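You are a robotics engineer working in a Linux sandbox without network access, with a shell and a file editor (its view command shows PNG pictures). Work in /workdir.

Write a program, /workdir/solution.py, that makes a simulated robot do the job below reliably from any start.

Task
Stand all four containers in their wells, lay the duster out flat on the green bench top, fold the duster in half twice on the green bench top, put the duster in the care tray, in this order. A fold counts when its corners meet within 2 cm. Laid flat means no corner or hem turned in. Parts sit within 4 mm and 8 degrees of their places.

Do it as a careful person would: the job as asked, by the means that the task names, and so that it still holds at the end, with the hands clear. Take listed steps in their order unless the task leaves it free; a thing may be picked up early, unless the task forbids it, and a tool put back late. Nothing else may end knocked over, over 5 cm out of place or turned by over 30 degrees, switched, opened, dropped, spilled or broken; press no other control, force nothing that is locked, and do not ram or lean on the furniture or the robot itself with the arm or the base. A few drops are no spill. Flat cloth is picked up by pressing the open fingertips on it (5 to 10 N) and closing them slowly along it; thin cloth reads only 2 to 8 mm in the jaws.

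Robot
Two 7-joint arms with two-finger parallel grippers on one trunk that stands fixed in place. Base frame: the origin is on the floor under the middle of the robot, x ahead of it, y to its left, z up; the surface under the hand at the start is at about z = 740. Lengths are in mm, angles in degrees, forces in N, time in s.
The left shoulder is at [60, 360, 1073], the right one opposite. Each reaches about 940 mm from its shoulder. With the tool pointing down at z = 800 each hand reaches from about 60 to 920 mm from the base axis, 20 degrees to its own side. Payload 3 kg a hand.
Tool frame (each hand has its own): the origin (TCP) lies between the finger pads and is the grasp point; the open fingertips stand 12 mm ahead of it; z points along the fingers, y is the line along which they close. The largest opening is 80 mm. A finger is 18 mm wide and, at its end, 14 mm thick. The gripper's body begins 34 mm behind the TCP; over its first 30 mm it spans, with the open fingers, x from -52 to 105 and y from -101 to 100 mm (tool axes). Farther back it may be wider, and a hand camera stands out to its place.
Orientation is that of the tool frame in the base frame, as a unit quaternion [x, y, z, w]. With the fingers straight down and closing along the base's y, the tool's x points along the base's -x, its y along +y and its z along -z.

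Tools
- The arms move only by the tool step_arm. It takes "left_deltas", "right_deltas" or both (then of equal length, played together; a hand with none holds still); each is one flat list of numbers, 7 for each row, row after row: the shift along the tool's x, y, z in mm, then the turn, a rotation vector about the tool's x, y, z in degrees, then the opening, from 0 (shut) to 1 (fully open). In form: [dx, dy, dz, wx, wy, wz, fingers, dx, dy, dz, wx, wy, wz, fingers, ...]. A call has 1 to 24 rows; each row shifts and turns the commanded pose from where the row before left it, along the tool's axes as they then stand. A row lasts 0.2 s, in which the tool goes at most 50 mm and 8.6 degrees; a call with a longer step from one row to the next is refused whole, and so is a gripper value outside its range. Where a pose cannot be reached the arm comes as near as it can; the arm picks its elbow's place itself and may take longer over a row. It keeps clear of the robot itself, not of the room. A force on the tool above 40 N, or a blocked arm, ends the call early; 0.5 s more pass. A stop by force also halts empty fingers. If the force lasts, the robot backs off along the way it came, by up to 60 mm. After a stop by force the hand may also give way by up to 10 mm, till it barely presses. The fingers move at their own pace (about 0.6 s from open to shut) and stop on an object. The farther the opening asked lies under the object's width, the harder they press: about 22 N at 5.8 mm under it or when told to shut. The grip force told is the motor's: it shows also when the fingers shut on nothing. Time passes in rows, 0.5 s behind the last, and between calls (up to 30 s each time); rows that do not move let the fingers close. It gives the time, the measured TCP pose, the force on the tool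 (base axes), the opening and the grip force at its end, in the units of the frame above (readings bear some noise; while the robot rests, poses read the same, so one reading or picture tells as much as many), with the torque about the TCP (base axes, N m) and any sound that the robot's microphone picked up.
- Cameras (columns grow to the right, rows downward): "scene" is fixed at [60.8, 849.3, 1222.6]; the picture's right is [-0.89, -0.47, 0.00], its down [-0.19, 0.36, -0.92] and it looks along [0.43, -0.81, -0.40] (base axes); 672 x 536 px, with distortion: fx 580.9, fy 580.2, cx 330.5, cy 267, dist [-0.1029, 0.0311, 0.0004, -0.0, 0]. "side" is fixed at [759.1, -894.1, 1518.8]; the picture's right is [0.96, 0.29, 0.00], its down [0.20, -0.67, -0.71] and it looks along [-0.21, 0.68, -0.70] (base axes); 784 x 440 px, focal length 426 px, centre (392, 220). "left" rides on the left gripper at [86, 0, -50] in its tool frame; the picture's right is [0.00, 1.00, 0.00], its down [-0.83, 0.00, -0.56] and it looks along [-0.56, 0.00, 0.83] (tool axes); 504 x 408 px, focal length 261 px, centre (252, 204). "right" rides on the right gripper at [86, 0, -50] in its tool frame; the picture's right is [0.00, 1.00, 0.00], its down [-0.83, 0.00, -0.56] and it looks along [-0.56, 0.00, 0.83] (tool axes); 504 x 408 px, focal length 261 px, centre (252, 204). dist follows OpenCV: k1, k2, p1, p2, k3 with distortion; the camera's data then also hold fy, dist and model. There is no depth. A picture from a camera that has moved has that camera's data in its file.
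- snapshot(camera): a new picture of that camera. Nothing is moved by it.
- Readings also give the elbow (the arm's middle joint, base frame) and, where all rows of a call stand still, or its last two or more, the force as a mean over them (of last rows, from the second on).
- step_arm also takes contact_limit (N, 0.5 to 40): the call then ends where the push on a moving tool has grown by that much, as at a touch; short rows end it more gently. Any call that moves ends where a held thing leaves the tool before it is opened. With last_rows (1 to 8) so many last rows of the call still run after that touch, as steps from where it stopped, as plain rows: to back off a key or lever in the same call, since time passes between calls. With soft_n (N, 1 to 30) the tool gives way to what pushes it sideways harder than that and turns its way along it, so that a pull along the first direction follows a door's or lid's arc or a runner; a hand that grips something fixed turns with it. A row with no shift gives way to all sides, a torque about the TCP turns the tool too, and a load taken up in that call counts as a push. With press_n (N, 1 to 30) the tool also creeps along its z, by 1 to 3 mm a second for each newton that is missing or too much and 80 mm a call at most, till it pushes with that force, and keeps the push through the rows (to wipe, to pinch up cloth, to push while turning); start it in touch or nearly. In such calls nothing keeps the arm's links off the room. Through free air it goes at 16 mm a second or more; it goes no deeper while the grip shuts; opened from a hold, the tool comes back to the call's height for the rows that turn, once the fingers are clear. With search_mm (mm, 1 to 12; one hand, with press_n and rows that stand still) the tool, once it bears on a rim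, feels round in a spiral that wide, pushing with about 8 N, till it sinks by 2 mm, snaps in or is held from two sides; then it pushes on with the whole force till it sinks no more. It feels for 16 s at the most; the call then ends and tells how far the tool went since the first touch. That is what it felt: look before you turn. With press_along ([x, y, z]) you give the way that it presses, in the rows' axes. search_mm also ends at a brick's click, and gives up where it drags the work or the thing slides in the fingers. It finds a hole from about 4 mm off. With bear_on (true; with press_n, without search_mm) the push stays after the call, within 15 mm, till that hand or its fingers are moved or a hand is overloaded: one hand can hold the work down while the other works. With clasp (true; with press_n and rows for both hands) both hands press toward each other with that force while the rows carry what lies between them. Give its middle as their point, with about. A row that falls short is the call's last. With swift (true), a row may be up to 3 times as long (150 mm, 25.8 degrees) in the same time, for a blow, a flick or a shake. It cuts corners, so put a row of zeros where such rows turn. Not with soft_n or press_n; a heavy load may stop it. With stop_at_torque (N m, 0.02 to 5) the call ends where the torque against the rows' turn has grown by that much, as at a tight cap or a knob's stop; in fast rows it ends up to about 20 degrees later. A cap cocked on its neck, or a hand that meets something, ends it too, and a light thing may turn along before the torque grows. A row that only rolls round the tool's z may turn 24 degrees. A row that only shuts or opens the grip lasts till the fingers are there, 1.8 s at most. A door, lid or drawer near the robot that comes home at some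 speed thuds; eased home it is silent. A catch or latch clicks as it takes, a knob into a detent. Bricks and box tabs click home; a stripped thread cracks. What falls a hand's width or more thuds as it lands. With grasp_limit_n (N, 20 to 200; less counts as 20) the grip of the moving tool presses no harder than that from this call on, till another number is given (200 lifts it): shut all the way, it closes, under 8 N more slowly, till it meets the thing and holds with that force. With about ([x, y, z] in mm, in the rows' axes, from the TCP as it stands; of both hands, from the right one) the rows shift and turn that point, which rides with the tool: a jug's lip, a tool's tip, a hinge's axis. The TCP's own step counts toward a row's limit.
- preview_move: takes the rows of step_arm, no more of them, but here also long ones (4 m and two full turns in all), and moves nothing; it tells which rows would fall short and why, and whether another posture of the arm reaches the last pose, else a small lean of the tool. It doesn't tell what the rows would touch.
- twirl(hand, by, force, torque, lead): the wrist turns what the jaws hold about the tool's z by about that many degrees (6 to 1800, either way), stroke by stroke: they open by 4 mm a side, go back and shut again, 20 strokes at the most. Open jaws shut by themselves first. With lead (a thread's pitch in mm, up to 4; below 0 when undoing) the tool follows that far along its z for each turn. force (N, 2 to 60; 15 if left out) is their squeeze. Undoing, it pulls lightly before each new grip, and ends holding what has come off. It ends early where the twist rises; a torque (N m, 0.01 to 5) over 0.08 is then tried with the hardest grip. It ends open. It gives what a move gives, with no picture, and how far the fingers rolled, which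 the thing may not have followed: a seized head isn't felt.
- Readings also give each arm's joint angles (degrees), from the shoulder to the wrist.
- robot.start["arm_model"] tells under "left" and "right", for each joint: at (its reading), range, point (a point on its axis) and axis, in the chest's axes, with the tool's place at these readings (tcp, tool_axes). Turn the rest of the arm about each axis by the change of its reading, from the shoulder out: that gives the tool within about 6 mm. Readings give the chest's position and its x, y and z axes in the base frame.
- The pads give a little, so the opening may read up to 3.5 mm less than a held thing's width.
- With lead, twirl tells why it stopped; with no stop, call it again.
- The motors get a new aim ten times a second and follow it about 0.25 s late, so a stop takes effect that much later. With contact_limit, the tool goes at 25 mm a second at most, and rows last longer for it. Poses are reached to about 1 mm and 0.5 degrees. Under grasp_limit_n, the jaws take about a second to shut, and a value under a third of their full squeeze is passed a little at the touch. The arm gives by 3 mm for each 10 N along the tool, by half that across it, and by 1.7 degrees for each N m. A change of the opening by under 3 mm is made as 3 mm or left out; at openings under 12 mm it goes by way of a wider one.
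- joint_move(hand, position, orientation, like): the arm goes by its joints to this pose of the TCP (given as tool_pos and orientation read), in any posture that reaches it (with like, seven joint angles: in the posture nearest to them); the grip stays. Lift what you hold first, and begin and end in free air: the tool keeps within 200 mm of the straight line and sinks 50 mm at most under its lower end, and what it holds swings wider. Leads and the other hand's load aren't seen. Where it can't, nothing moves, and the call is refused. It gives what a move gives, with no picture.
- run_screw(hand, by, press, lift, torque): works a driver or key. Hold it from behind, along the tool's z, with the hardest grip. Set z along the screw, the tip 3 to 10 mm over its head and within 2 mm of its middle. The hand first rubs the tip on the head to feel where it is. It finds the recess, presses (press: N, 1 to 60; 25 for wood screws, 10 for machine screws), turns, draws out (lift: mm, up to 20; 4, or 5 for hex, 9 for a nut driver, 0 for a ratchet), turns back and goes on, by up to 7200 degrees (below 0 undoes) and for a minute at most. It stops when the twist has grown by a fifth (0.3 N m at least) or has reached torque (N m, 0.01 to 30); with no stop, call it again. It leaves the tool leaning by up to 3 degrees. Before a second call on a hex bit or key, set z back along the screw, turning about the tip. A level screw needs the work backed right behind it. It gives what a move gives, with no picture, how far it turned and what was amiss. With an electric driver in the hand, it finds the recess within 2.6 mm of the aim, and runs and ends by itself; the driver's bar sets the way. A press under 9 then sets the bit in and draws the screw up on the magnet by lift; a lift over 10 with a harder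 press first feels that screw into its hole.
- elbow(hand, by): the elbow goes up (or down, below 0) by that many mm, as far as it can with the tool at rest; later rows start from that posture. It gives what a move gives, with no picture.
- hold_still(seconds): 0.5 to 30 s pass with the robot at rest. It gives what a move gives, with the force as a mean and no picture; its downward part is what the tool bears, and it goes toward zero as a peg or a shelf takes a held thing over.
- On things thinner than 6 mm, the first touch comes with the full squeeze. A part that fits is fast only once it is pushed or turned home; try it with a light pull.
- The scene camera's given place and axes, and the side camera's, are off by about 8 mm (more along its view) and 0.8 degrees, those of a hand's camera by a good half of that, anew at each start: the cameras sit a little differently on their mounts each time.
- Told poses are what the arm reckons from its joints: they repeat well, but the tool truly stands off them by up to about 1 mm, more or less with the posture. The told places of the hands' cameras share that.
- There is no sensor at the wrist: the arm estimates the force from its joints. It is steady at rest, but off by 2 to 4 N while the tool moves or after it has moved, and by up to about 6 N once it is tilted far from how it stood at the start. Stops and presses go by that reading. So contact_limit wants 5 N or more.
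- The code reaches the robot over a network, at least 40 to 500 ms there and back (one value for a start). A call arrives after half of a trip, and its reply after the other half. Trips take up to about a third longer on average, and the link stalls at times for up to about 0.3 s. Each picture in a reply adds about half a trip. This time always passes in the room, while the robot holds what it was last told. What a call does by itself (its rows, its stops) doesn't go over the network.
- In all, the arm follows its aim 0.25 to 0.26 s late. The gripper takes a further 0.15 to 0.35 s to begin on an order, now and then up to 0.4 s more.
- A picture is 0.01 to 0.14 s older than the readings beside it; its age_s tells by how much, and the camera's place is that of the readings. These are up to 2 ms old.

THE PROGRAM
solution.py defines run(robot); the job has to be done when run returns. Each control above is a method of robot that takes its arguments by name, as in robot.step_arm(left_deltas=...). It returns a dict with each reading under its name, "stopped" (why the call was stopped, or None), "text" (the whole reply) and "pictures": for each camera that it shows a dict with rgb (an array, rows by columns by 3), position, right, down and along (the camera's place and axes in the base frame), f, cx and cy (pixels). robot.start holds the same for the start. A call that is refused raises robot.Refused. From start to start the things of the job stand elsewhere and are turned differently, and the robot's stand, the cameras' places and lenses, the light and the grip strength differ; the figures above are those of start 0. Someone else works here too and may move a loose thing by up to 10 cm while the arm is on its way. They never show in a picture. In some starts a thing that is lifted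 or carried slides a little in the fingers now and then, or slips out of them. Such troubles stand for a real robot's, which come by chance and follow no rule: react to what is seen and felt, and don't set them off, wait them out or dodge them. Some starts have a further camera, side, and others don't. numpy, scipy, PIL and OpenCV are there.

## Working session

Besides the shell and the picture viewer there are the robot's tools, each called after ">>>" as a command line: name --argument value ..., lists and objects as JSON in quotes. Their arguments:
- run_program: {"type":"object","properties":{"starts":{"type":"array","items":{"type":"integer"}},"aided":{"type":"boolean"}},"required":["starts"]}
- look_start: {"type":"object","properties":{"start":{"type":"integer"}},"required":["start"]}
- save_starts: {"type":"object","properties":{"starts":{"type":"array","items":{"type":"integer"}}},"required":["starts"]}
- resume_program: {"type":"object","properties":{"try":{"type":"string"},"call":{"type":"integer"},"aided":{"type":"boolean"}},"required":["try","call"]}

Start 0 reads:
clock: 0.0
left_tool_pos: [647.7, 246.9, 1070.3]
left_orientation: [0.0, 1.0, 0.0, 0.0]
left_contact_force: [0.0, 0.0, 0.0]
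left_ft_torque: [0.0, 0.0, 0.0]
left_grip_width: 80.1
left_gripper_force: 0.0
left_joint angles: [5.6, 8.8, 5.6, 107.5, -0.9, 63.8, 11.6]
left_elbow: [188.2, 339.0, 1373.0]
right_tool_pos: [500.4, -253.0, 1021.7]
right_orientation: [0.0, 1.0, 0.0, -0.001]
right_contact_force: [0.0, 0.0, 0.0]
right_ft_torque: [0.0, 0.0, 0.0]
right_grip_width: 80.1
right_gripper_force: 0.1
right_joint angles: [7.4, -12.6, 6.2, 140.4, 1.7, 52.3, 12.3]
right_elbow: [70.0, -349.8, 1398.9]
chest position: [-0.1, 0.0, 1073.1]
chest axes: [[1.0, 0.0, 0.0], [0.0, 1.0, 0.0], [0.0, 0.0, 1.0]]
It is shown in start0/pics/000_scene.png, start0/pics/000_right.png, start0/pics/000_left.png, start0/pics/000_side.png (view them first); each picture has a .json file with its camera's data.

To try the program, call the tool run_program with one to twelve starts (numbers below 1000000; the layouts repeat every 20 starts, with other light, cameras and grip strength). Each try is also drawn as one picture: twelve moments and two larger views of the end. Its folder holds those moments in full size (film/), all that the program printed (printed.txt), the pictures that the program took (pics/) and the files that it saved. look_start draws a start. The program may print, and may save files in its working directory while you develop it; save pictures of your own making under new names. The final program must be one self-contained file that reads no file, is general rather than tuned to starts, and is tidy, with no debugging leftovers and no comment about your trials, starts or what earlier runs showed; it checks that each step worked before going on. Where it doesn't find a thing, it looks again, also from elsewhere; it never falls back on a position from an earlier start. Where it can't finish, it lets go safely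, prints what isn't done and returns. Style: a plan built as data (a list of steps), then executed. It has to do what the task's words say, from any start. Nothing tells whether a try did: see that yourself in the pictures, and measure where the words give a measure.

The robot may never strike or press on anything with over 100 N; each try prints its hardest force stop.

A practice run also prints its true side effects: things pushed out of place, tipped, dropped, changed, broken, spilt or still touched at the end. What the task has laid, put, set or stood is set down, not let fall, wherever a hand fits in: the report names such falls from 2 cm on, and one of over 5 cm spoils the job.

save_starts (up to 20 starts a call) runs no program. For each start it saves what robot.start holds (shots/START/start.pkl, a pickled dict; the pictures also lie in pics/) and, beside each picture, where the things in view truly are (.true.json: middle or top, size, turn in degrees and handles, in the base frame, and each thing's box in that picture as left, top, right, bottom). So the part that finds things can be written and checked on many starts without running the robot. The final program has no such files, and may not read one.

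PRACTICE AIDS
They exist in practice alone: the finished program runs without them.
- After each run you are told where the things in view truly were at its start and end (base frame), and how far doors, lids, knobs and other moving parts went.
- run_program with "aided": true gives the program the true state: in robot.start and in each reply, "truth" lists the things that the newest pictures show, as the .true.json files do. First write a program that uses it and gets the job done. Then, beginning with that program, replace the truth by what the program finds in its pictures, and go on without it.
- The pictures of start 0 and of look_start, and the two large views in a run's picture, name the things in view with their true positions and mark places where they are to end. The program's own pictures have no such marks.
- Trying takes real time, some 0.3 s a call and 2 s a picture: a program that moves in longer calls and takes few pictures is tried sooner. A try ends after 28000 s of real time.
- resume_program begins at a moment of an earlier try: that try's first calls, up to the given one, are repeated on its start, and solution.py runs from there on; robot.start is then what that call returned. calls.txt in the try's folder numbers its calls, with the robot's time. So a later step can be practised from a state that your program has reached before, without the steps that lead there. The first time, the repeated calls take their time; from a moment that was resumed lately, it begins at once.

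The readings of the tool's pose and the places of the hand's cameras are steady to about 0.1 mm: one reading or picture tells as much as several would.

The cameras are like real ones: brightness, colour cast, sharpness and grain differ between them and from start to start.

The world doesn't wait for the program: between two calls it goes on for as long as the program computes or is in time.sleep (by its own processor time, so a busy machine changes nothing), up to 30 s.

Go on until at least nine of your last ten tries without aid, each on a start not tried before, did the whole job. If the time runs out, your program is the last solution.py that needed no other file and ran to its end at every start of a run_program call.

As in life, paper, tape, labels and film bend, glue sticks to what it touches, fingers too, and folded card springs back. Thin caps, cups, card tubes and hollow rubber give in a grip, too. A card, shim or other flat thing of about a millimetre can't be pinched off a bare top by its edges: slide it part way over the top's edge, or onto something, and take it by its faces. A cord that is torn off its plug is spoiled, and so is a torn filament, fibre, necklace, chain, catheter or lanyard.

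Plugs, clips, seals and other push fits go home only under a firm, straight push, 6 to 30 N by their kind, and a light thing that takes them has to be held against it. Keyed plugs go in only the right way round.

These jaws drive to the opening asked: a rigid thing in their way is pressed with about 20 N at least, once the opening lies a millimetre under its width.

```bash
cd /workdir; ls -laR . | head -50; nproc; free -g; python3 -c "import numpy, scipy, cv2, PIL; print(numpy.__version__, scipy.__version__, cv2.__version__, PIL.__version__)"; python3 --version
```

```text
.:
total 16
drwxr-xr-x  4 agent agent 4096 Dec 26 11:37 .
drwxr-xr-x 22 root  root  4096 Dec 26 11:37 ..
drwxr-xr-x  2 agent agent 4096 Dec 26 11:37 pics
drwxr-xr-x  3 agent agent 4096 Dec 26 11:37 start0

./pics:
total 8
drwxr-xr-x 2 agent agent 4096 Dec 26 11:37 .
drwxr-xr-x 4 agent agent 4096 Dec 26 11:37 ..

./start0:
total 12
drwxr-xr-x 3 agent agent 4096 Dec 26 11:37 .
drwxr-xr-x 4 agent agent 4096 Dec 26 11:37 ..
drwxr-xr-x 2 agent agent 4096 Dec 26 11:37 pics

./start0/pics:
total 1548
drwxr-xr-x 2 agent agent   4096 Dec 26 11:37 .
drwxr-xr-x 3 agent agent   4096 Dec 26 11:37 ..
-rw-r--r-- 1 agent agent    195 Jan  1  1970 000_left.json
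-rw-r--r-- 1 agent agent 297814 Jan  1  1970 000_left.png
-rw-r--r-- 1 agent agent    194 Jan  1  1970 000_right.json
-rw-r--r-- 1 agent agent 280134 Jan  1  1970 000_right.png
-rw-r--r-- 1 agent agent    268 Jan  1  1970 000_scene.json
-rw-r--r-- 1 agent agent 515452 Jan  1  1970 000_scene.png
-rw-r--r-- 1 agent agent    195 Jan  1  1970 000_side.json
-rw-r--r-- 1 agent agent 458784 Jan  1  1970 000_side.png
2
               total        used        free      shared  buff/cache   available
Mem:               3           0           3           0           0           3
Swap:              0           0           0
2.3.5 1.16.1 4.12.0 12.3.0
Python 3.13.15
```

View /workdir/start0/pics/000_scene.png

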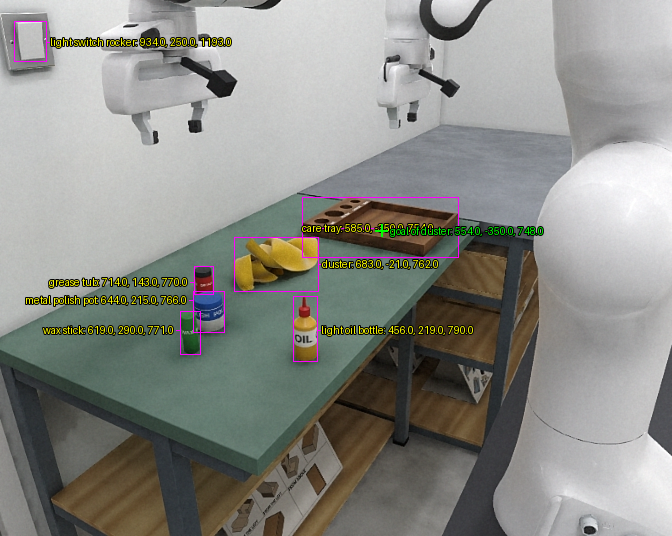

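View /workdir/start0/pics/000_right.png

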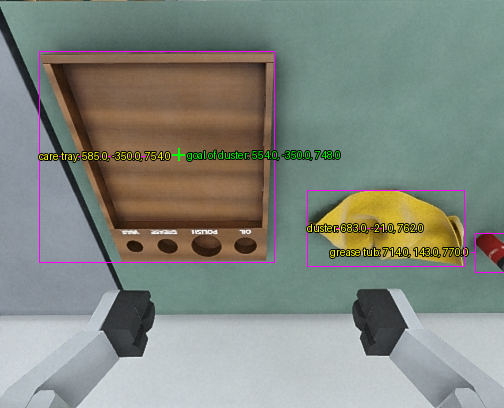

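View /workdir/start0/pics/000_left.png

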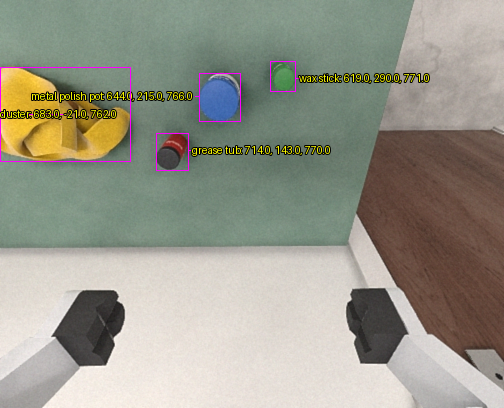

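View /workdir/start0/pics/000_side.png

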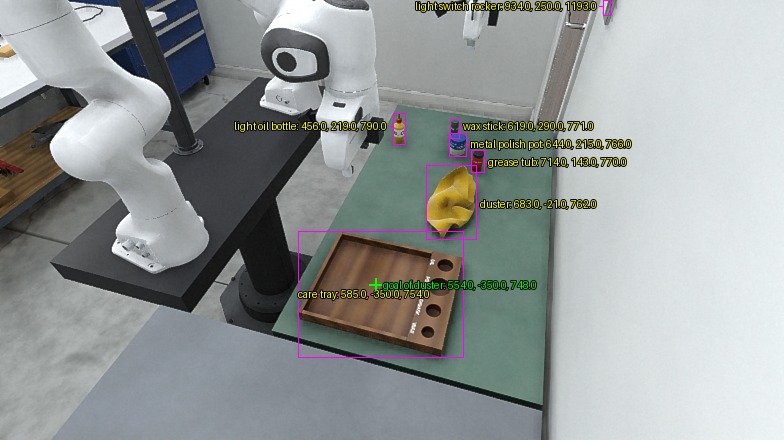

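>>> save_starts --starts '[0,1,2,3,4,5,6,7,8,9,10,11,12,13,14,15,16,17,18,19]'

```text
shots/0: start.pkl, pics/000_scene.true.json, pics/000_right.true.json, pics/000_left.true.json, pics/000_side.true.json
shots/1: start.pkl, pics/000_scene.true.json, pics/000_right.true.json, pics/000_left.true.json, pics/000_side.true.json
shots/2: start.pkl, pics/000_scene.true.json, pics/000_right.true.json, pics/000_left.true.json, pics/000_side.true.json
shots/3: start.pkl, pics/000_scene.true.json, pics/000_right.true.json, pics/000_left.true.json, pics/000_side.true.json
shots/4: start.pkl, pics/000_scene.true.json, pics/000_right.true.json, pics/000_left.true.json, pics/000_side.true.json
shots/5: start.pkl, pics/000_scene.true.json, pics/000_right.true.json, pics/000_left.true.json, pics/000_side.true.json
shots/6: start.pkl, pics/000_scene.true.json, pics/000_right.true.json, pics/000_left.true.json, pics/000_side.true.json
shots/7: start.pkl, pics/000_scene.true.json, pics/000_right.true.json, pics/000_left.true.json, pics/000_side.true.json
shots/8: start.pkl, pics/000_scene.true.json, pics/000_right.true.json, pics/000_left.true.json, pics/000_side.true.json
shots/9: start.pkl, pics/000_scene.true.json, pics/000_right.true.json, pics/000_left.true.json, pics/000_side.true.json
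shots/10: start.pkl, pics/000_scene.true.json, pics/000_right.true.json, pics/000_left.true.json, pics/000_side.true.json
shots/11: start.pkl, pics/000_scene.true.json, pics/000_right.true.json, pics/000_left.true.json, pics/000_side.true.json
shots/12: start.pkl, pics/000_scene.true.json, pics/000_right.true.json, pics/000_left.true.json, pics/000_side.true.json
shots/13: start.pkl, pics/000_scene.true.json, pics/000_right.true.json, pics/000_left.true.json, pics/000_side.true.json
shots/14: start.pkl, pics/000_scene.true.json, pics/000_right.true.json, pics/000_left.true.json, pics/000_side.true.json
shots/15: start.pkl, pics/000_scene.true.json, pics/000_right.true.json, pics/000_left.true.json, pics/000_side.true.json
shots/16: start.pkl, pics/000_scene.true.json, pics/000_right.true.json, pics/000_left.true.json, pics/000_side.true.json
shots/17: start.pkl, pics/000_scene.true.json, pics/000_right.true.json, pics/000_left.true.json, pics/000_side.true.json
shots/18: start.pkl, pics/000_scene.true.json, pics/000_right.true.json, pics/000_left.true.json, pics/000_side.true.json
shots/19: start.pkl, pics/000_scene.true.json, pics/000_right.true.json, pics/000_left.true.json, pics/000_side.true.json
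```

```bash
cd /workdir; cat start0/pics/*.json; ls -R shots | head -60
```

```text
{"position": [561.4, 245.7, 1121.1], "right": [-0.0001, 1.0, -0.0011], "down": [0.8272, 0.0007, 0.5621], "along": [0.5621, -0.0009, -0.8272], "f": 261.3, "cx": 252.0, "cy": 204.0, "age_s": 0.047}{"position": [414.3, -253.0, 1072.0], "right": [-0.0004, 1.0, -0.0015], "down": [0.828, 0.0012, 0.5608], "along": [0.5608, -0.0011, -0.828], "f": 261.3, "cx": 252.0, "cy": 204.0, "age_s": 0.025}{"position": [60.8, 849.3, 1222.6], "right": [-0.8852, -0.4652, 0.0], "down": [-0.1876, 0.357, -0.9151], "along": [0.4257, -0.81, -0.4033], "f": 580.9, "cx": 330.5, "cy": 267.0, "fy": 580.2, "dist": [-0.1029, 0.0311, 0.0004, -0.0, 0], "model": "radial", "age_s": 0.04}{"position": [759.1, -894.1, 1518.8], "right": [0.9566, 0.2915, 0.0], "down": [0.2042, -0.6702, -0.7135], "along": [-0.208, 0.6825, -0.7006], "f": 425.6, "cx": 392.0, "cy": 220.0, "age_s": 0.026}shots:
0
1
10
11
12
13
14
15
16
17
18
19
2
3
4
5
6
7
8
9

shots/0:
pics
start.pkl

shots/0/pics:
000_left.json
000_left.png
000_left.true.json
000_right.json
000_right.png
000_right.true.json
000_scene.json
000_scene.png
000_scene.true.json
000_side.json
000_side.png
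000_side.true.json

shots/1:
pics
start.pkl

shots/1/pics:
000_left.json
000_left.png
000_left.true.json
000_right.json
000_right.png
000_right.true.json
000_scene.json
000_scene.png
000_scene.true.json
000_side.json
000_side.png
000_side.true.json

shots/10:
pics
```

```bash
cd /workdir; cat shots/0/pics/*.true.json | python3 -c "import sys; print(sys.stdin.read())"; python3 -c "
import pickle, numpy as np
d=pickle.load(open('shots/0/start.pkl','rb'))
for k,v in d.items():
    if k=='pictures':
        for c,p in v.items():
            print(c,{kk:(vv.shape if isinstance(vv,np.ndarray) and vv.ndim>1 else vv) for kk,vv in p.items()})
    else: print(k,':',v)
"
```

```text
{"time_s": 0.0, "things": [{"name": "light oil bottle", "centre": [456.0, 219.0, 790.0], "size": [33.0, 33.0, 100.0], "yaw": 82.0, "tilt": 0, "foot_top_z": [740.0, 840.0]}, {"name": "metal polish pot", "centre": [644.0, 215.0, 766.0], "size": [46.0, 46.0, 53.0], "yaw": 172.0, "tilt": 0, "foot_top_z": [740.0, 793.0], "box": [199, 73, 240, 121]}, {"name": "grease tub", "centre": [714.0, 143.0, 770.0], "size": [30.0, 30.0, 60.0], "yaw": -115.0, "tilt": 0, "foot_top_z": [740.0, 800.0], "box": [156, 133, 188, 170]}, {"name": "wax stick", "centre": [619.0, 290.0, 771.0], "size": [24.0, 24.0, 62.0], "yaw": -155.0, "tilt": 0, "foot_top_z": [740.0, 802.0], "box": [270, 61, 295, 91]}, {"name": "duster", "centre": [683.0, -21.0, 762.0], "corners": [[642.0, -141.0, 763.0], [671.0, -164.0, 743.0], [723.0, 42.0, 766.0], [673.0, 83.0, 741.0]], "top_z": 828.0, "own_corners": [[680.0, -34.0, 741.0], [673.0, 83.0, 741.0], [684.0, 33.0, 828.0], [671.0, -164.0, 743.0]], "lies_open": 0.22, "box": [0, 67, 130, 161]}, {"name": "green bench top", "top": [660.0, -35.0, 740.0], "size": [930.0, 520.0], "yaw": 90.0}, {"name": "care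 tray", "top": [554.0, -350.0, 748.0], "size": [222.0, 220.0], "yaw": 90.0}, {"name": "care tray", "centre": [585.0, -350.0, 754.0], "size": [240.0, 300.0, 28.0], "yaw": -90.0, "tilt": 0, "foot_top_z": [740.0, 768.0]}, {"name": "light switch rocker", "centre": [934.0, 250.0, 1193.0], "handles": [[934.0, 250.0, 1173.0]], "moves": "turns", "axis": [0.0, -1.0, 0.0], "pivot": [935.0, 250.0, 1193.0], "now": 7.0, "shut_open": [-7.0, 7.0]}]}{"time_s": 0.0, "things": [{"name": "light oil bottle", "centre": [456.0, 219.0, 790.0], "size": [33.0, 33.0, 100.0], "yaw": 82.0, "tilt": 0, "foot_top_z": [740.0, 840.0]}, {"name": "metal polish pot", "centre": [644.0, 215.0, 766.0], "size": [46.0, 46.0, 53.0], "yaw": 172.0, "tilt": 0, "foot_top_z": [740.0, 793.0]}, {"name": "grease tub", "centre": [714.0, 143.0, 770.0], "size": [30.0, 30.0, 60.0], "yaw": -115.0, "tilt": 0, "foot_top_z": [740.0, 800.0], "box": [475, 233, 504, 272]}, {"name": "wax stick", "centre": [619.0, 290.0, 771.0], "size": [24.0, 24.0, 62.0], "yaw": -155.0, "tilt": 0, "foot_top_z": [740.0, 802.0]}, {"name": "duster", "centre": [683.0, -21.0, 762.0], "corners": [[642.0, -141.0, 763.0], [671.0, -164.0, 743.0], [723.0, 42.0, 766.0], [673.0, 83.0, 741.0]], "top_z": 828.0, "own_corners": [[680.0, -34.0, 741.0], [673.0, 83.0, 741.0], [684.0, 33.0, 828.0], [671.0, -164.0, 743.0]], "lies_open": 0.22, "box": [307, 190, 464, 266]}, {"name": "green bench top", "top": [660.0, -35.0, 740.0], "size": [930.0, 520.0], "yaw": 90.0}, {"name": "care tray", "top": [554.0, -350.0, 748.0], "size": [222.0, 220.0], "yaw": 90.0}, {"name": "care tray", "centre": [585.0, -350.0, 754.0], "size": [240.0, 300.0, 28.0], "yaw": -90.0, "tilt": 0, "foot_top_z": [740.0, 768.0], "box": [39, 51, 274, 262]}, {"name": "light switch rocker", "centre": [934.0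, 250.0, 1193.0], "handles": [[934.0, 250.0, 1173.0]], "moves": "turns", "axis": [0.0, -1.0, 0.0], "pivot": [935.0, 250.0, 1193.0], "now": 7.0, "shut_open": [-7.0, 7.0]}]}{"time_s": 0.0, "things": [{"name": "light oil bottle", "centre": [456.0, 219.0, 790.0], "size": [33.0, 33.0, 100.0], "yaw": 82.0, "tilt": 0, "foot_top_z": [740.0, 840.0], "box": [293, 296, 317, 361]}, {"name": "metal polish pot", "centre": [644.0, 215.0, 766.0], "size": [46.0, 46.0, 53.0], "yaw": 172.0, "tilt": 0, "foot_top_z": [740.0, 793.0], "box": [193, 291, 224, 332]}, {"name": "grease tub", "centre": [714.0, 143.0, 770.0], "size": [30.0, 30.0, 60.0], "yaw": -115.0, "tilt": 0, "foot_top_z": [740.0, 800.0], "box": [194, 266, 213, 294]}, {"name": "wax stick", "centre": [619.0, 290.0, 771.0], "size": [24.0, 24.0, 62.0], "yaw": -155.0, "tilt": 0, "foot_top_z": [740.0, 802.0], "box": [180, 311, 200, 354]}, {"name": "duster", "centre": [683.0, -21.0, 762.0], "corners": [[642.0, -141.0, 763.0], [671.0, -164.0, 743.0], [723.0, 42.0, 766.0], [673.0, 83.0, 741.0]], "top_z": 828.0, "own_corners": [[680.0, -34.0, 741.0], [673.0, 83.0, 741.0], [684.0, 33.0, 828.0], [671.0, -164.0, 743.0]], "lies_open": 0.22, "box": [234, 237, 318, 291]}, {"name": "green bench top", "top": [660.0, -35.0, 740.0], "size": [930.0, 520.0], "yaw": 90.0}, {"name": "care tray", "top": [554.0, -350.0, 748.0], "size": [222.0, 220.0], "yaw": 90.0}, {"name": "care tray", "centre": [585.0, -350.0, 754.0], "size": [240.0, 300.0, 28.0], "yaw": -90.0, "tilt": 0, "foot_top_z": [740.0, 768.0], "box": [302, 197, 458, 257]}, {"name": "light switch rocker", "centre": [934.0, 250.0, 1193.0], "handles": [[934.0, 250.0, 1173.0]], "moves": "turns", "axis": [0.0, -1.0, 0.0], "pivot": [935.0, 250.0, 1193.0], "now": 7.0, "shut_open": [-7.0, 7.0], "box": [14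, 21, 46, 61]}]}{"time_s": 0.0, "things": [{"name": "light oil bottle", "centre": [456.0, 219.0, 790.0], "size": [33.0, 33.0, 100.0], "yaw": 82.0, "tilt": 0, "foot_top_z": [740.0, 840.0], "box": [393, 113, 405, 144]}, {"name": "metal polish pot", "centre": [644.0, 215.0, 766.0], "size": [46.0, 46.0, 53.0], "yaw": 172.0, "tilt": 0, "foot_top_z": [740.0, 793.0], "box": [449, 133, 466, 156]}, {"name": "grease tub", "centre": [714.0, 143.0, 770.0], "size": [30.0, 30.0, 60.0], "yaw": -115.0, "tilt": 0, "foot_top_z": [740.0, 800.0], "box": [471, 150, 484, 172]}, {"name": "wax stick", "centre": [619.0, 290.0, 771.0], "size": [24.0, 24.0, 62.0], "yaw": -155.0, "tilt": 0, "foot_top_z": [740.0, 802.0], "box": [450, 119, 459, 138]}, {"name": "duster", "centre": [683.0, -21.0, 762.0], "corners": [[642.0, -141.0, 763.0], [671.0, -164.0, 743.0], [723.0, 42.0, 766.0], [673.0, 83.0, 741.0]], "top_z": 828.0, "own_corners": [[680.0, -34.0, 741.0], [673.0, 83.0, 741.0], [684.0, 33.0, 828.0], [671.0, -164.0, 743.0]], "lies_open": 0.22, "box": [426, 165, 476, 239]}, {"name": "green bench top", "top": [660.0, -35.0, 740.0], "size": [930.0, 520.0], "yaw": 90.0}, {"name": "care tray", "top": [554.0, -350.0, 748.0], "size": [222.0, 220.0], "yaw": 90.0}, {"name": "care tray", "centre": [585.0, -350.0, 754.0], "size": [240.0, 300.0, 28.0], "yaw": -90.0, "tilt": 0, "foot_top_z": [740.0, 768.0], "box": [298, 231, 463, 357]}, {"name": "light switch rocker", "centre": [934.0, 250.0, 1193.0], "handles": [[934.0, 250.0, 1173.0]], "moves": "turns", "axis": [0.0, -1.0, 0.0], "pivot": [935.0, 250.0, 1193.0], "now": 7.0, "shut_open": [-7.0, 7.0], "box": [603, 0, 610, 15]}]}
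stopped : None
text : clock: 0.0
left_tool_pos: [647.7, 246.9, 1070.3]
left_orientation: [0.0, 1.0, 0.0, 0.0]
left_contact_force: [0.0, 0.0, 0.0]
left_ft_torque: [0.0, 0.0, 0.0]
left_grip_width: 80.1
left_gripper_force: 0.0
left_joint angles: [5.6, 8.8, 5.6, 107.5, -0.9, 63.8, 11.6]
left_elbow: [188.2, 339.0, 1373.0]
right_tool_pos: [500.4, -253.0, 1021.7]
right_orientation: [0.0, 1.0, 0.0, -0.001]
right_contact_force: [0.0, 0.0, 0.0]
right_ft_torque: [0.0, 0.0, 0.0]
right_grip_width: 80.1
right_gripper_force: 0.1
right_joint angles: [7.4, -12.6, 6.2, 140.4, 1.7, 52.3, 12.3]
right_elbow: [70.0, -349.8, 1398.9]
chest position: [-0.1, 0.0, 1073.1]
chest axes: [[1.0, 0.0, 0.0], [0.0, 1.0, 0.0], [0.0, 0.0, 1.0]]
clock : 0.0
left_tool_pos : [647.7, 246.9, 1070.3]
left_orientation : [0.0, 1.0, 0.0, 0.0]
left_contact_force : [0.0, 0.0, 0.0]
left_ft_torque : [0.0, 0.0, 0.0]
left_grip_width : 80.1
left_gripper_force : 0.0
left_joint angles : [5.6, 8.8, 5.6, 107.5, -0.9, 63.8, 11.6]
left_elbow : [188.2, 339.0, 1373.0]
right_tool_pos : [500.4, -253.0, 1021.7]
right_orientation : [0.0, 1.0, 0.0, -0.001]
right_contact_force : [0.0, 0.0, 0.0]
right_ft_torque : [0.0, 0.0, 0.0]
right_grip_width : 80.1
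right_gripper_force : 0.1
right_joint angles : [7.4, -12.6, 6.2, 140.4, 1.7, 52.3, 12.3]
right_elbow : [70.0, -349.8, 1398.9]
chest position : [-0.1, 0.0, 1073.1]
chest axes : [[1.0, 0.0, 0.0], [0.0, 1.0, 0.0], [0.0, 0.0, 1.0]]
scene {'position': array([  60.8,  849.3, 1222.6]), 'right': array([-0.8852, -0.4652,  0.    ]), 'down': array([-0.1876,  0.357 , -0.9151]), 'along': array([ 0.4257, -0.81  , -0.4033]), 'f': 580.9, 'cx': 330.5, 'cy': 267.0, 'fy': 580.2, 'dist': array([-0.1029,  0.0311,  0.0004, -0.    ,  0.    ]), 'model': 'radial', 'age_s': 0.04, 'rgb': (536, 672, 3)}
right {'position': array([ 414.3, -253. , 1072. ]), 'right': array([-4.0e-04,  1.0e+00, -1.5e-03]), 'down': array([0.828 , 0.0012, 0.5608]), 'along': array([ 0.5608, -0.0011, -0.828 ]), 'f': 261.3, 'cx': 252.0, 'cy': 204.0, 'age_s': 0.025, 'rgb': (408, 504, 3)}
left {'position': array([ 561.4,  245.7, 1121.1]), 'right': array([-1.0e-04,  1.0e+00, -1.1e-03]), 'down': array([8.272e-01, 7.000e-04, 5.621e-01]), 'along': array([ 0.5621, -0.0009, -0.8272]), 'f': 261.3, 'cx': 252.0, 'cy': 204.0, 'age_s': 0.047, 'rgb': (408, 504, 3)}
side {'position': array([ 759.1, -894.1, 1518.8]), 'right': array([0.9566, 0.2915, 0.    ]), 'down': array([ 0.2042, -0.6702, -0.7135]), 'along': array([-0.208 ,  0.6825, -0.7006]), 'f': 425.6, 'cx': 392.0, 'cy': 220.0, 'age_s': 0.026, 'rgb': (440, 784, 3)}
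arm_model : {'left': {'at': [5.57, 8.78, 5.63, 107.45, -0.95, 63.84, 11.56], 'range': [[-164.0, 164.0], [-99.0, 99.0], [-164.0, 164.0], [6.0, 174.0], [-164.0, 164.0], [-33.0, 179.0], [-209.0, 119.0]], 'point': [[60.0, 360.0, 0.0], [60.0, 360.0, 0.0], [108.0, 355.3, 312.3], [188.0, 339.4, 299.8], [561.5, 264.4, 204.3], [561.5, 264.4, 204.3], [647.7, 246.7, 97.3]], 'axis': [[0.0, 0.0, -1.0], [0.0971, 0.9953, 0.0], [-0.1519, 0.0148, -0.9883], [0.1932, 0.9811, -0.015], [-0.8792, 0.1798, 0.4413], [0.2004, 0.9797, -0.0001], [0.0004, 0.0, 1.0]], 'slides': [False, False, False, False, False, False, False], 'tcp': [647.6, 246.7, -2.7], 'tool_axes': [[-1.0, -0.0001, 0.0004], [-0.0001, 1.0, 0.0], [-0.0004, 0.0, -1.0]]}, 'right': {'at': [7.39, -12.64, 6.16, 140.42, 1.71, 52.27, 12.32], 'range': [[-164.0, 164.0], [-99.0, 99.0], [-164.0, 164.0], [6.0, 174.0], [-164.0, 164.0], [-33.0, 179.0], [-209.0, 119.0]], 'point': [[60.0, -360.0, 0.0], [60.0, -360.0, 0.0], [-8.6, -368.9, 308.3], [69.6, -349.8, 326.3], [414.8, -271.7, 155.9], [414.8, -271.7, 155.9], [500.6, -252.9, 48.7]], 'axis': [[0.0, 0.0, 1.0], [-0.1286, 0.9917, 0.0], [-0.2171, -0.0281, 0.9757], [-0.2317, 0.9725, -0.0235], [0.7715, 0.169, -0.6134], [-0.214, 0.9768, 0.0], [-0.0017, -0.0004, -1.0]], 'slides': [False, False, False, False, False, False, False], 'tcp': [500.4, -253.0, -51.3], 'tool_axes': [[-1.0, -0.0006, 0.0017], [-0.0006, 1.0, -0.0004], [-0.0017, -0.0004, -1.0]]}}
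```

```bash
cd /workdir; mkdir -p dev; cat > dev/summ.py <<'E'
import json,pickle,glob,sys
import numpy as np
from PIL import Image, ImageDraw
ss=[int(a) for a in sys.argv[1:]] or range(20)
for s in ss:
    t=json.load(open(f'shots/{s}/pics/000_scene.true.json'))
    d=pickle.load(open(f'shots/{s}/start.pkl','rb'))
    print('==',s,list(d['pictures'].keys()),'L',d['left_tool_pos'],'R',d['right_tool_pos'],'chest',d['chest position'], d['left_orientation'])
    for th in t['things']:
        if th['name']=='duster': print('  duster',th['centre'],th['own_corners'],th['top_z'],th['lies_open'])
        elif 'switch' in th['name']: print('  sw',th['centre'])
        else: print('  ',th['name'],th.get('centre',th.get('top')),th.get('size'),th.get('yaw'),th.get('tilt'))
E
python3 dev/summ.py
```

```text
== 0 ['scene', 'right', 'left', 'side'] L [647.7, 246.9, 1070.3] R [500.4, -253.0, 1021.7] chest [-0.1, 0.0, 1073.1] [0.0, 1.0, 0.0, 0.0]
   light oil bottle [456.0, 219.0, 790.0] [33.0, 33.0, 100.0] 82.0 0
   metal polish pot [644.0, 215.0, 766.0] [46.0, 46.0, 53.0] 172.0 0
   grease tub [714.0, 143.0, 770.0] [30.0, 30.0, 60.0] -115.0 0
   wax stick [619.0, 290.0, 771.0] [24.0, 24.0, 62.0] -155.0 0
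  duster [683.0, -21.0, 762.0] [[680.0, -34.0, 741.0], [673.0, 83.0, 741.0], [684.0, 33.0, 828.0], [671.0, -164.0, 743.0]] 828.0 0.22
   green bench top [660.0, -35.0, 740.0] [930.0, 520.0] 90.0 None
   care tray [554.0, -350.0, 748.0] [222.0, 220.0] 90.0 None
   care tray [585.0, -350.0, 754.0] [240.0, 300.0, 28.0] -90.0 0
  sw [934.0, 250.0, 1193.0]
== 1 ['scene', 'right', 'left', 'side'] L [407.9, 43.5, 1051.4] R [409.6, -312.0, 1019.1] chest [0.1, -0.1, 1073.0] [-0.001, 1.0, -0.001, 0.0]
   light oil bottle [851.0, -31.0, 790.0] [33.0, 33.0, 100.0] 176.0 0
   metal polish pot [637.0, 99.0, 766.0] [46.0, 46.0, 53.0] 54.0 0
   grease tub [544.0, 158.0, 770.0] [30.0, 30.0, 60.0] -142.0 0
   wax stick [774.0, 178.0, 771.0] [24.0, 24.0, 62.0] 126.0 0
  duster [619.0, -190.0, 760.0] [[599.0, -209.0, 741.0], [644.0, -82.0, 760.0], [607.0, -130.0, 815.0], [544.0, -329.0, 741.0]] 815.0 0.28
   green bench top [710.0, -185.0, 740.0] [930.0, 520.0] 90.0 None
   care tray [604.0, -500.0, 748.0] [222.0, 220.0] 90.0 None
   care tray [635.0, -500.0, 754.0] [240.0, 300.0, 28.0] -90.0 0
== 2 ['scene', 'right', 'left', 'side'] L [611.9, 314.2, 1091.2] R [609.2, -220.6, 1010.3] chest [-0.1, 0.0, 1073.0] [-0.002, 1.0, 0.001, 0.0]
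   light oil bottle [724.0, 92.0, 790.0] [33.0, 33.0, 100.0] 89.0 0
   metal polish pot [738.0, 249.0, 766.0] [46.0, 46.0, 53.0] 177.0 0
   grease tub [628.0, 368.0, 770.0] [30.0, 30.0, 60.0] -148.0 0
   wax stick [849.0, 319.0, 771.0] [24.0, 24.0, 62.0] 95.0 0
  duster [623.0, -22.0, 762.0] [[635.0, -32.0, 741.0], [619.0, 79.0, 759.0], [557.0, -14.0, 764.0], [560.0, -130.0, 741.0]] 815.0 0.25
   green bench top [710.0, -85.0, 740.0] [930.0, 520.0] 90.0 None
   care tray [604.0, -400.0, 748.0] [222.0, 220.0] 90.0 None
   care tray [635.0, -400.0, 754.0] [240.0, 300.0, 28.0] -90.0 0
  sw [983.0, 200.0, 1193.0]
== 3 ['scene', 'right', 'left', 'side'] L [643.7, 225.9, 1109.6] R [576.6, -265.9, 1035.5] chest [-0.0, 0.0, 1072.9] [0.0, 1.0, 0.0, -0.001]
   light oil bottle [431.0, 213.0, 790.0] [33.0, 33.0, 100.0] 125.0 0
   metal polish pot [565.0, 245.0, 766.0] [46.0, 46.0, 53.0] 54.0 0
   grease tub [511.0, 173.0, 770.0] [30.0, 30.0, 60.0] 51.0 0
   wax stick [492.0, 292.0, 771.0] [24.0, 24.0, 62.0] 92.0 0
  duster [537.0, -42.0, 763.0] [[534.0, -47.0, 741.0], [532.0, 65.0, 741.0], [566.0, -43.0, 794.0], [541.0, -186.0, 741.0]] 805.0 0.2
   green bench top [610.0, -35.0, 740.0] [930.0, 520.0] 90.0 None
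   care tray [504.0, -350.0, 748.0] [222.0, 220.0] 90.0 None
  sw [884.0, 250.0, 1193.0]
   care tray [535.0, -350.0, 754.0] [240.0, 300.0, 28.0] -90.0 0
== 4 ['scene', 'right', 'left', 'side'] L [493.4, 212.3, 1086.3] R [556.3, -170.6, 1054.9] chest [-0.2, -0.1, 1072.9] [0.0, 1.0, 0.0, 0.0]
   light oil bottle [764.0, 28.0, 790.0] [33.0, 33.0, 100.0] -125.0 0
   metal polish pot [679.0, 311.0, 766.0] [46.0, 46.0, 53.0] -30.0 0
   grease tub [585.0, 169.0, 770.0] [30.0, 30.0, 60.0] 25.0 0
   wax stick [575.0, 347.0, 771.0] [24.0, 24.0, 62.0] -132.0 0
  duster [690.0, -43.0, 760.0] [[676.0, -68.0, 741.0], [673.0, 66.0, 742.0], [662.0, -48.0, 817.0], [657.0, -173.0, 741.0]] 819.0 0.23
   green bench top [660.0, -35.0, 740.0] [930.0, 520.0] 90.0 None
   care tray [554.0, -350.0, 748.0] [222.0, 220.0] 90.0 None
   care tray [585.0, -350.0, 754.0] [240.0, 300.0, 28.0] -90.0 0
== 5 ['scene', 'right', 'left', 'side'] L [611.4, 198.8, 1106.5] R [508.4, -216.6, 1049.0] chest [-0.0, 0.2, 1072.9] [0.0, 1.0, 0.0, 0.0]
   light oil bottle [650.0, 103.0, 790.0] [33.0, 33.0, 100.0] 170.0 0
   metal polish pot [525.0, 107.0, 766.0] [46.0, 46.0, 53.0] 38.0 0
   grease tub [454.0, 193.0, 770.0] [30.0, 30.0, 60.0] -146.0 0
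   wax stick [626.0, 253.0, 771.0] [24.0, 24.0, 62.0] 136.0 0
  duster [581.0, -127.0, 760.0] [[589.0, -156.0, 741.0], [545.0, -22.0, 756.0], [478.0, -142.0, 755.0], [600.0, -272.0, 741.0]] 817.0 0.29
   green bench top [610.0, -85.0, 740.0] [930.0, 520.0] 90.0 None
   care tray [504.0, -400.0, 748.0] [222.0, 220.0] 90.0 None
  sw [883.0, 200.0, 1193.0]
   care tray [535.0, -400.0, 754.0] [240.0, 300.0, 28.0] -90.0 0
== 6 ['scene', 'right', 'left', 'side'] L [492.9, 207.0, 1070.9] R [607.4, -212.5, 1107.2] chest [0.0, 0.1, 1073.1] [0.0, 1.0, 0.0, 0.0]
   light oil bottle [471.0, 353.0, 790.0] [33.0, 33.0, 100.0] -15.0 0
   metal polish pot [719.0, 236.0, 766.0] [46.0, 46.0, 53.0] 93.0 0
   grease tub [542.0, 301.0, 770.0] [30.0, 30.0, 60.0] 130.0 0
   wax stick [667.0, 89.0, 771.0] [24.0, 24.0, 62.0] 21.0 0
  duster [531.0, -43.0, 762.0] [[536.0, -38.0, 741.0], [556.0, 53.0, 742.0], [479.0, 22.0, 797.0], [476.0, -145.0, 741.0]] 819.0 0.25
   green bench top [560.0, -35.0, 740.0] [930.0, 520.0] 90.0 None
   care tray [454.0, -350.0, 748.0] [222.0, 220.0] 90.0 None
  sw [834.0, 250.0, 1193.0]
   care tray [485.0, -350.0, 754.0] [240.0, 300.0, 28.0] -90.0 0
== 7 ['scene', 'right', 'left', 'side'] L [585.3, 283.5, 1053.5] R [541.8, -175.6, 1109.2] chest [0.0, 0.0, 1073.0] [-0.002, 1.0, 0.0, 0.0]
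   light oil bottle [576.0, 304.0, 790.0] [33.0, 33.0, 100.0] 157.0 0
   metal polish pot [477.0, 134.0, 766.0] [46.0, 46.0, 53.0] -112.0 0
   grease tub [718.0, 325.0, 770.0] [30.0, 30.0, 60.0] 40.0 0
   wax stick [462.0, 318.0, 771.0] [24.0, 24.0, 62.0] 144.0 0
  duster [722.0, 7.0, 760.0] [[716.0, -11.0, 741.0], [654.0, 100.0, 761.0], [659.0, -18.0, 784.0], [776.0, -125.0, 741.0]] 809.0 0.25
   green bench top [660.0, -35.0, 740.0] [930.0, 520.0] 90.0 None
   care tray [554.0, -350.0, 748.0] [222.0, 220.0] 90.0 None
  sw [933.0, 250.0, 1193.0]
   care tray [585.0, -350.0, 754.0] [240.0, 300.0, 28.0] -90.0 0
== 8 ['scene', 'right', 'left', 'side'] L [498.4, 189.0, 1010.4] R [499.4, -251.9, 1095.1] chest [0.2, -0.1, 1073.0] [-0.001, 1.0, 0.0, 0.0]
   light oil bottle [502.0, 114.0, 790.0] [33.0, 33.0, 100.0] -48.0 0
   metal polish pot [508.0, 230.0, 766.0] [46.0, 46.0, 53.0] 151.0 0
   grease tub [682.0, 308.0, 770.0] [30.0, 30.0, 60.0] -42.0 0
   wax stick [722.0, 165.0, 771.0] [24.0, 24.0, 62.0] -157.0 0
  duster [681.0, -52.0, 761.0] [[685.0, -46.0, 741.0], [701.0, 64.0, 762.0], [615.0, -30.0, 765.0], [614.0, -166.0, 741.0]] 809.0 0.25
   green bench top [710.0, -35.0, 740.0] [930.0, 520.0] 90.0 None
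   care tray [604.0, -350.0, 748.0] [222.0, 220.0] 90.0 None
   care tray [635.0, -350.0, 754.0] [240.0, 300.0, 28.0] -90.0 0
== 9 ['scene', 'right', 'left', 'side'] L [627.1, 245.2, 1061.7] R [623.4, -250.0, 1103.5] chest [-0.2, 0.1, 1073.0] [0.0, 1.0, 0.0, 0.0]
   light oil bottle [607.0, 134.0, 790.0] [33.0, 33.0, 100.0] 134.0 0
   metal polish pot [459.0, 112.0, 766.0] [46.0, 46.0, 53.0] -66.0 0
   grease tub [557.0, 300.0, 770.0] [30.0, 30.0, 60.0] 41.0 0
   wax stick [574.0, 221.0, 771.0] [24.0, 24.0, 62.0] 73.0 0
  duster [534.0, -99.0, 764.0] [[530.0, -96.0, 741.0], [477.0, 2.0, 760.0], [475.0, -70.0, 821.0], [551.0, -222.0, 741.0]] 821.0 0.24
   green bench top [610.0, -85.0, 740.0] [930.0, 520.0] 90.0 None
   care tray [504.0, -400.0, 748.0] [222.0, 220.0] 90.0 None
  sw [884.0, 200.0, 1193.0]
   care tray [535.0, -400.0, 754.0] [240.0, 300.0, 28.0] -90.0 0
== 10 ['scene', 'right', 'left', 'side'] L [529.6, 291.6, 1054.4] R [615.1, -227.4, 1106.0] chest [-0.0, 0.0, 1072.9] [-0.001, 1.0, 0.0, 0.001]
   light oil bottle [566.0, 318.0, 790.0] [33.0, 33.0, 100.0] 95.0 0
   metal polish pot [846.0, 338.0, 766.0] [46.0, 46.0, 53.0] 124.0 0
   grease tub [640.0, 208.0, 770.0] [30.0, 30.0, 60.0] -62.0 0
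   wax stick [588.0, 207.0, 771.0] [24.0, 24.0, 62.0] 99.0 0
  duster [719.0, -20.0, 766.0] [[724.0, -31.0, 741.0], [698.0, 58.0, 741.0], [686.0, 34.0, 830.0], [701.0, -147.0, 741.0]] 830.0 0.22
   care tray [654.0, -350.0, 748.0] [222.0, 220.0] 90.0 None
   care tray [685.0, -350.0, 754.0] [240.0, 300.0, 28.0] -90.0 0
== 11 ['scene', 'right', 'left', 'side'] L [670.7, 156.8, 1034.0] R [573.1, -266.8, 1029.8] chest [-0.1, -0.0, 1073.0] [0.0, 1.0, 0.0, 0.0]
   light oil bottle [458.0, 221.0, 790.0] [33.0, 33.0, 100.0] 30.0 0
   metal polish pot [669.0, 98.0, 766.0] [46.0, 46.0, 53.0] 154.0 0
   grease tub [362.0, 103.0, 770.0] [30.0, 30.0, 60.0] 163.0 0
   wax stick [516.0, 335.0, 771.0] [24.0, 24.0, 62.0] 111.0 0
  duster [474.0, -82.0, 761.0] [[478.0, -98.0, 741.0], [426.0, 14.0, 745.0], [416.0, -124.0, 751.0], [545.0, -225.0, 741.0]] 815.0 0.27
   green bench top [510.0, -85.0, 740.0] [930.0, 520.0] 90.0 None
   care tray [404.0, -400.0, 748.0] [222.0, 220.0] 90.0 None
  sw [784.0, 200.0, 1193.0]
   care tray [435.0, -400.0, 754.0] [240.0, 300.0, 28.0] -90.0 0
== 12 ['scene', 'right', 'left', 'side'] L [655.9, 151.4, 1052.4] R [512.9, -248.7, 1094.5] chest [-0.0, -0.1, 1072.9] [0.0, 1.0, 0.0, 0.0]
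   light oil bottle [565.0, 244.0, 790.0] [33.0, 33.0, 100.0] -10.0 0
   metal polish pot [367.0, 199.0, 766.0] [46.0, 46.0, 53.0] 90.0 0
   grease tub [504.0, 181.0, 770.0] [30.0, 30.0, 60.0] -98.0 0
   wax stick [670.0, 98.0, 771.0] [24.0, 24.0, 62.0] 121.0 0
  duster [566.0, -58.0, 760.0] [[560.0, -44.0, 741.0], [535.0, 53.0, 762.0], [498.0, -75.0, 753.0], [533.0, -200.0, 741.0]] 811.0 0.26
   green bench top [560.0, -85.0, 740.0] [930.0, 520.0] 90.0 None
   care tray [454.0, -400.0, 748.0] [222.0, 220.0] 90.0 None
  sw [833.0, 200.0, 1193.0]
   care tray [485.0, -400.0, 754.0] [240.0, 300.0, 28.0] -90.0 0
== 13 ['scene', 'right', 'left', 'side'] L [641.1, 232.1, 1051.4] R [586.9, -376.1, 1039.9] chest [-0.1, 0.1, 1072.9] [-0.001, 1.0, 0.0, 0.0]
   light oil bottle [584.0, 92.0, 790.0] [33.0, 33.0, 100.0] 173.0 0
   metal polish pot [498.0, 136.0, 766.0] [46.0, 46.0, 53.0] 32.0 0
   grease tub [369.0, 260.0, 770.0] [30.0, 30.0, 60.0] -91.0 0
   wax stick [636.0, 242.0, 771.0] [24.0, 24.0, 62.0] 171.0 0
  duster [538.0, -154.0, 761.0] [[529.0, -158.0, 741.0], [509.0, -77.0, 741.0], [490.0, -167.0, 811.0], [546.0, -288.0, 741.0]] 822.0 0.23
   green bench top [560.0, -135.0, 740.0] [930.0, 520.0] 90.0 None
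   care tray [454.0, -450.0, 748.0] [222.0, 220.0] 90.0 None
  sw [833.0, 150.0, 1193.0]
   care tray [485.0, -450.0, 754.0] [240.0, 300.0, 28.0] -90.0 0
   door lever [872.0, 512.0, 1021.0] None None None
== 14 ['scene', 'right', 'left', 'side'] L [548.7, 253.3, 1050.5] R [472.4, -253.6, 1080.7] chest [-0.0, 0.0, 1073.1] [0.0, 1.0, 0.0, 0.001]
   light oil bottle [804.0, 47.0, 790.0] [33.0, 33.0, 100.0] 71.0 0
   metal polish pot [594.0, 345.0, 766.0] [46.0, 46.0, 53.0] 75.0 0
   grease tub [692.0, 174.0, 770.0] [30.0, 30.0, 60.0] 90.0 0
   wax stick [595.0, 140.0, 771.0] [24.0, 24.0, 62.0] -168.0 0
  duster [601.0, -16.0, 761.0] [[586.0, -29.0, 741.0], [628.0, 96.0, 749.0], [541.0, -13.0, 754.0], [539.0, -132.0, 741.0]] 810.0 0.23
   green bench top [660.0, -35.0, 740.0] [930.0, 520.0] 90.0 None
   care tray [554.0, -350.0, 748.0] [222.0, 220.0] 90.0 None
   care tray [585.0, -350.0, 754.0] [240.0, 300.0, 28.0] -90.0 0
  sw [934.0, 250.0, 1193.0]
== 15 ['scene', 'right', 'left', 'side'] L [471.1, 214.6, 1069.2] R [510.8, -167.0, 1089.0] chest [0.1, 0.0, 1073.0] [0.001, 1.0, 0.0, 0.0]
   light oil bottle [528.0, 144.0, 790.0] [33.0, 33.0, 100.0] 178.0 0
   metal polish pot [598.0, 282.0, 766.0] [46.0, 46.0, 53.0] 82.0 0
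   grease tub [357.0, 235.0, 770.0] [30.0, 30.0, 60.0] 40.0 0
   wax stick [567.0, 208.0, 771.0] [24.0, 24.0, 62.0] 13.0 0
  duster [566.0, -62.0, 760.0] [[561.0, -51.0, 741.0], [587.0, 54.0, 761.0], [498.0, -9.0, 801.0], [509.0, -170.0, 741.0]] 804.0 0.26
   green bench top [560.0, -35.0, 740.0] [930.0, 520.0] 90.0 None
   care tray [454.0, -350.0, 748.0] [222.0, 220.0] 90.0 None
   care tray [485.0, -350.0, 754.0] [240.0, 300.0, 28.0] -90.0 0
== 16 ['scene', 'right', 'left', 'side'] L [555.7, 152.8, 1016.4] R [504.8, -222.2, 1014.5] chest [-0.1, 0.1, 1073.1] [0.0, 1.0, 0.0, 0.0]
   light oil bottle [463.0, 204.0, 790.0] [33.0, 33.0, 100.0] -113.0 0
   metal polish pot [534.0, 255.0, 766.0] [46.0, 46.0, 53.0] -135.0 0
   grease tub [734.0, 345.0, 770.0] [30.0, 30.0, 60.0] 132.0 0
   wax stick [644.0, 131.0, 771.0] [24.0, 24.0, 62.0] 141.0 0
  duster [663.0, -36.0, 759.0] [[655.0, -32.0, 741.0], [654.0, 77.0, 755.0], [632.0, 33.0, 789.0], [617.0, -145.0, 741.0]] 806.0 0.26
   green bench top [610.0, -85.0, 740.0] [930.0, 520.0] 90.0 None
   care tray [504.0, -400.0, 748.0] [222.0, 220.0] 90.0 None
   care tray [535.0, -400.0, 754.0] [240.0, 300.0, 28.0] -90.0 0
  sw [884.0, 200.0, 1193.0]
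== 17 ['scene', 'right', 'left', 'side'] L [484.2, 197.9, 1039.4] R [612.7, -277.7, 1027.1] chest [0.1, 0.1, 1073.2] [0.001, 1.0, -0.001, -0.001]
   light oil bottle [515.0, 233.0, 790.0] [33.0, 33.0, 100.0] 124.0 0
   metal polish pot [588.0, 290.0, 766.0] [46.0, 46.0, 53.0] 101.0 0
   grease tub [404.0, 296.0, 770.0] [30.0, 30.0, 60.0] -20.0 0
   wax stick [469.0, 162.0, 771.0] [24.0, 24.0, 62.0] -133.0 0
  duster [512.0, -14.0, 760.0] [[510.0, -19.0, 741.0], [503.0, 103.0, 755.0], [469.0, 46.0, 804.0], [472.0, -126.0, 741.0]] 807.0 0.24
   green bench top [560.0, -35.0, 740.0] [930.0, 520.0] 90.0 None
   care tray [454.0, -350.0, 748.0] [222.0, 220.0] 90.0 None
   care tray [485.0, -350.0, 754.0] [240.0, 300.0, 28.0] -90.0 0
  sw [834.0, 250.0, 1193.0]
== 18 ['scene', 'right', 'left', 'side'] L [408.4, 32.7, 1059.6] R [464.4, -352.9, 1107.5] chest [0.1, 0.1, 1073.3] [0.0, 1.0, 0.001, -0.001]
   light oil bottle [756.0, 77.0, 790.0] [33.0, 33.0, 100.0] -45.0 0
   metal polish pot [642.0, 225.0, 766.0] [46.0, 46.0, 53.0] -124.0 0
   grease tub [446.0, 138.0, 770.0] [30.0, 30.0, 60.0] -174.0 0
   wax stick [588.0, -13.0, 771.0] [24.0, 24.0, 62.0] 153.0 0
  duster [587.0, -112.0, 762.0] [[590.0, -110.0, 741.0], [526.0, -20.0, 760.0], [517.0, -166.0, 760.0], [624.0, -250.0, 741.0]] 817.0 0.27
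   green bench top [560.0, -185.0, 740.0] [930.0, 520.0] 90.0 None
   care tray [454.0, -500.0, 748.0] [222.0, 220.0] 90.0 None
   care tray [485.0, -500.0, 754.0] [240.0, 300.0, 28.0] -90.0 0
  sw [833.0, 100.0, 1193.0]
== 19 ['scene', 'right', 'left', 'side'] L [420.6, 574.5, 1069.2] R [545.6, -424.5, 1043.0] chest [-0.1, 0.2, 1073.0] [0.0, 1.0, 0.0, 0.0]
   light oil bottle [709.0, -13.0, 790.0] [33.0, 33.0, 100.0] 64.0 0
   metal polish pot [676.0, 98.0, 766.0] [46.0, 46.0, 53.0] -57.0 0
   grease tub [769.0, 57.0, 770.0] [30.0, 30.0, 60.0] -94.0 0
   wax stick [807.0, 155.0, 771.0] [24.0, 24.0, 62.0] 132.0 0
  duster [646.0, -227.0, 762.0] [[643.0, -242.0, 741.0], [623.0, -125.0, 743.0], [610.0, -255.0, 793.0], [647.0, -365.0, 741.0]] 819.0 0.24
   green bench top [660.0, -185.0, 740.0] [930.0, 520.0] 90.0 None
   care tray [554.0, -500.0, 748.0] [222.0, 220.0] 90.0 None
   care tray [585.0, -500.0, 754.0] [240.0, 300.0, 28.0] -90.0 0
```

```bash
cd /workdir; cat > dev/mont.py <<'E'
import pickle,sys
import numpy as np
from PIL import Image, ImageDraw
cam=sys.argv[1]; a=int(sys.argv[2]); b=int(sys.argv[3])
ims=[]
for s in range(a,b):
    d=pickle.load(open(f'shots/{s}/start.pkl','rb'))
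    if cam not in d['pictures']: continue
    im=Image.fromarray(d['pictures'][cam]['rgb']); ImageDraw.Draw(im).text((5,5),str(s),fill=(255,0,0)); ims.append(im)
w,h=ims[0].size; n=3 if cam in('scene','side') else 4
M=Image.new('RGB',(w*n,h*((len(ims)+n-1)//n)))
for i,im in enumerate(ims): M.paste(im,((i%n)*w,(i//n)*h))
M.save(f'dev/m_{cam}_{a}.png')
E
python3 dev/mont.py scene 0 9; python3 dev/mont.py scene 9 20; python3 dev/mont.py right 0 20; python3 dev/mont.py left 0 20
```

```text
(no output)
```

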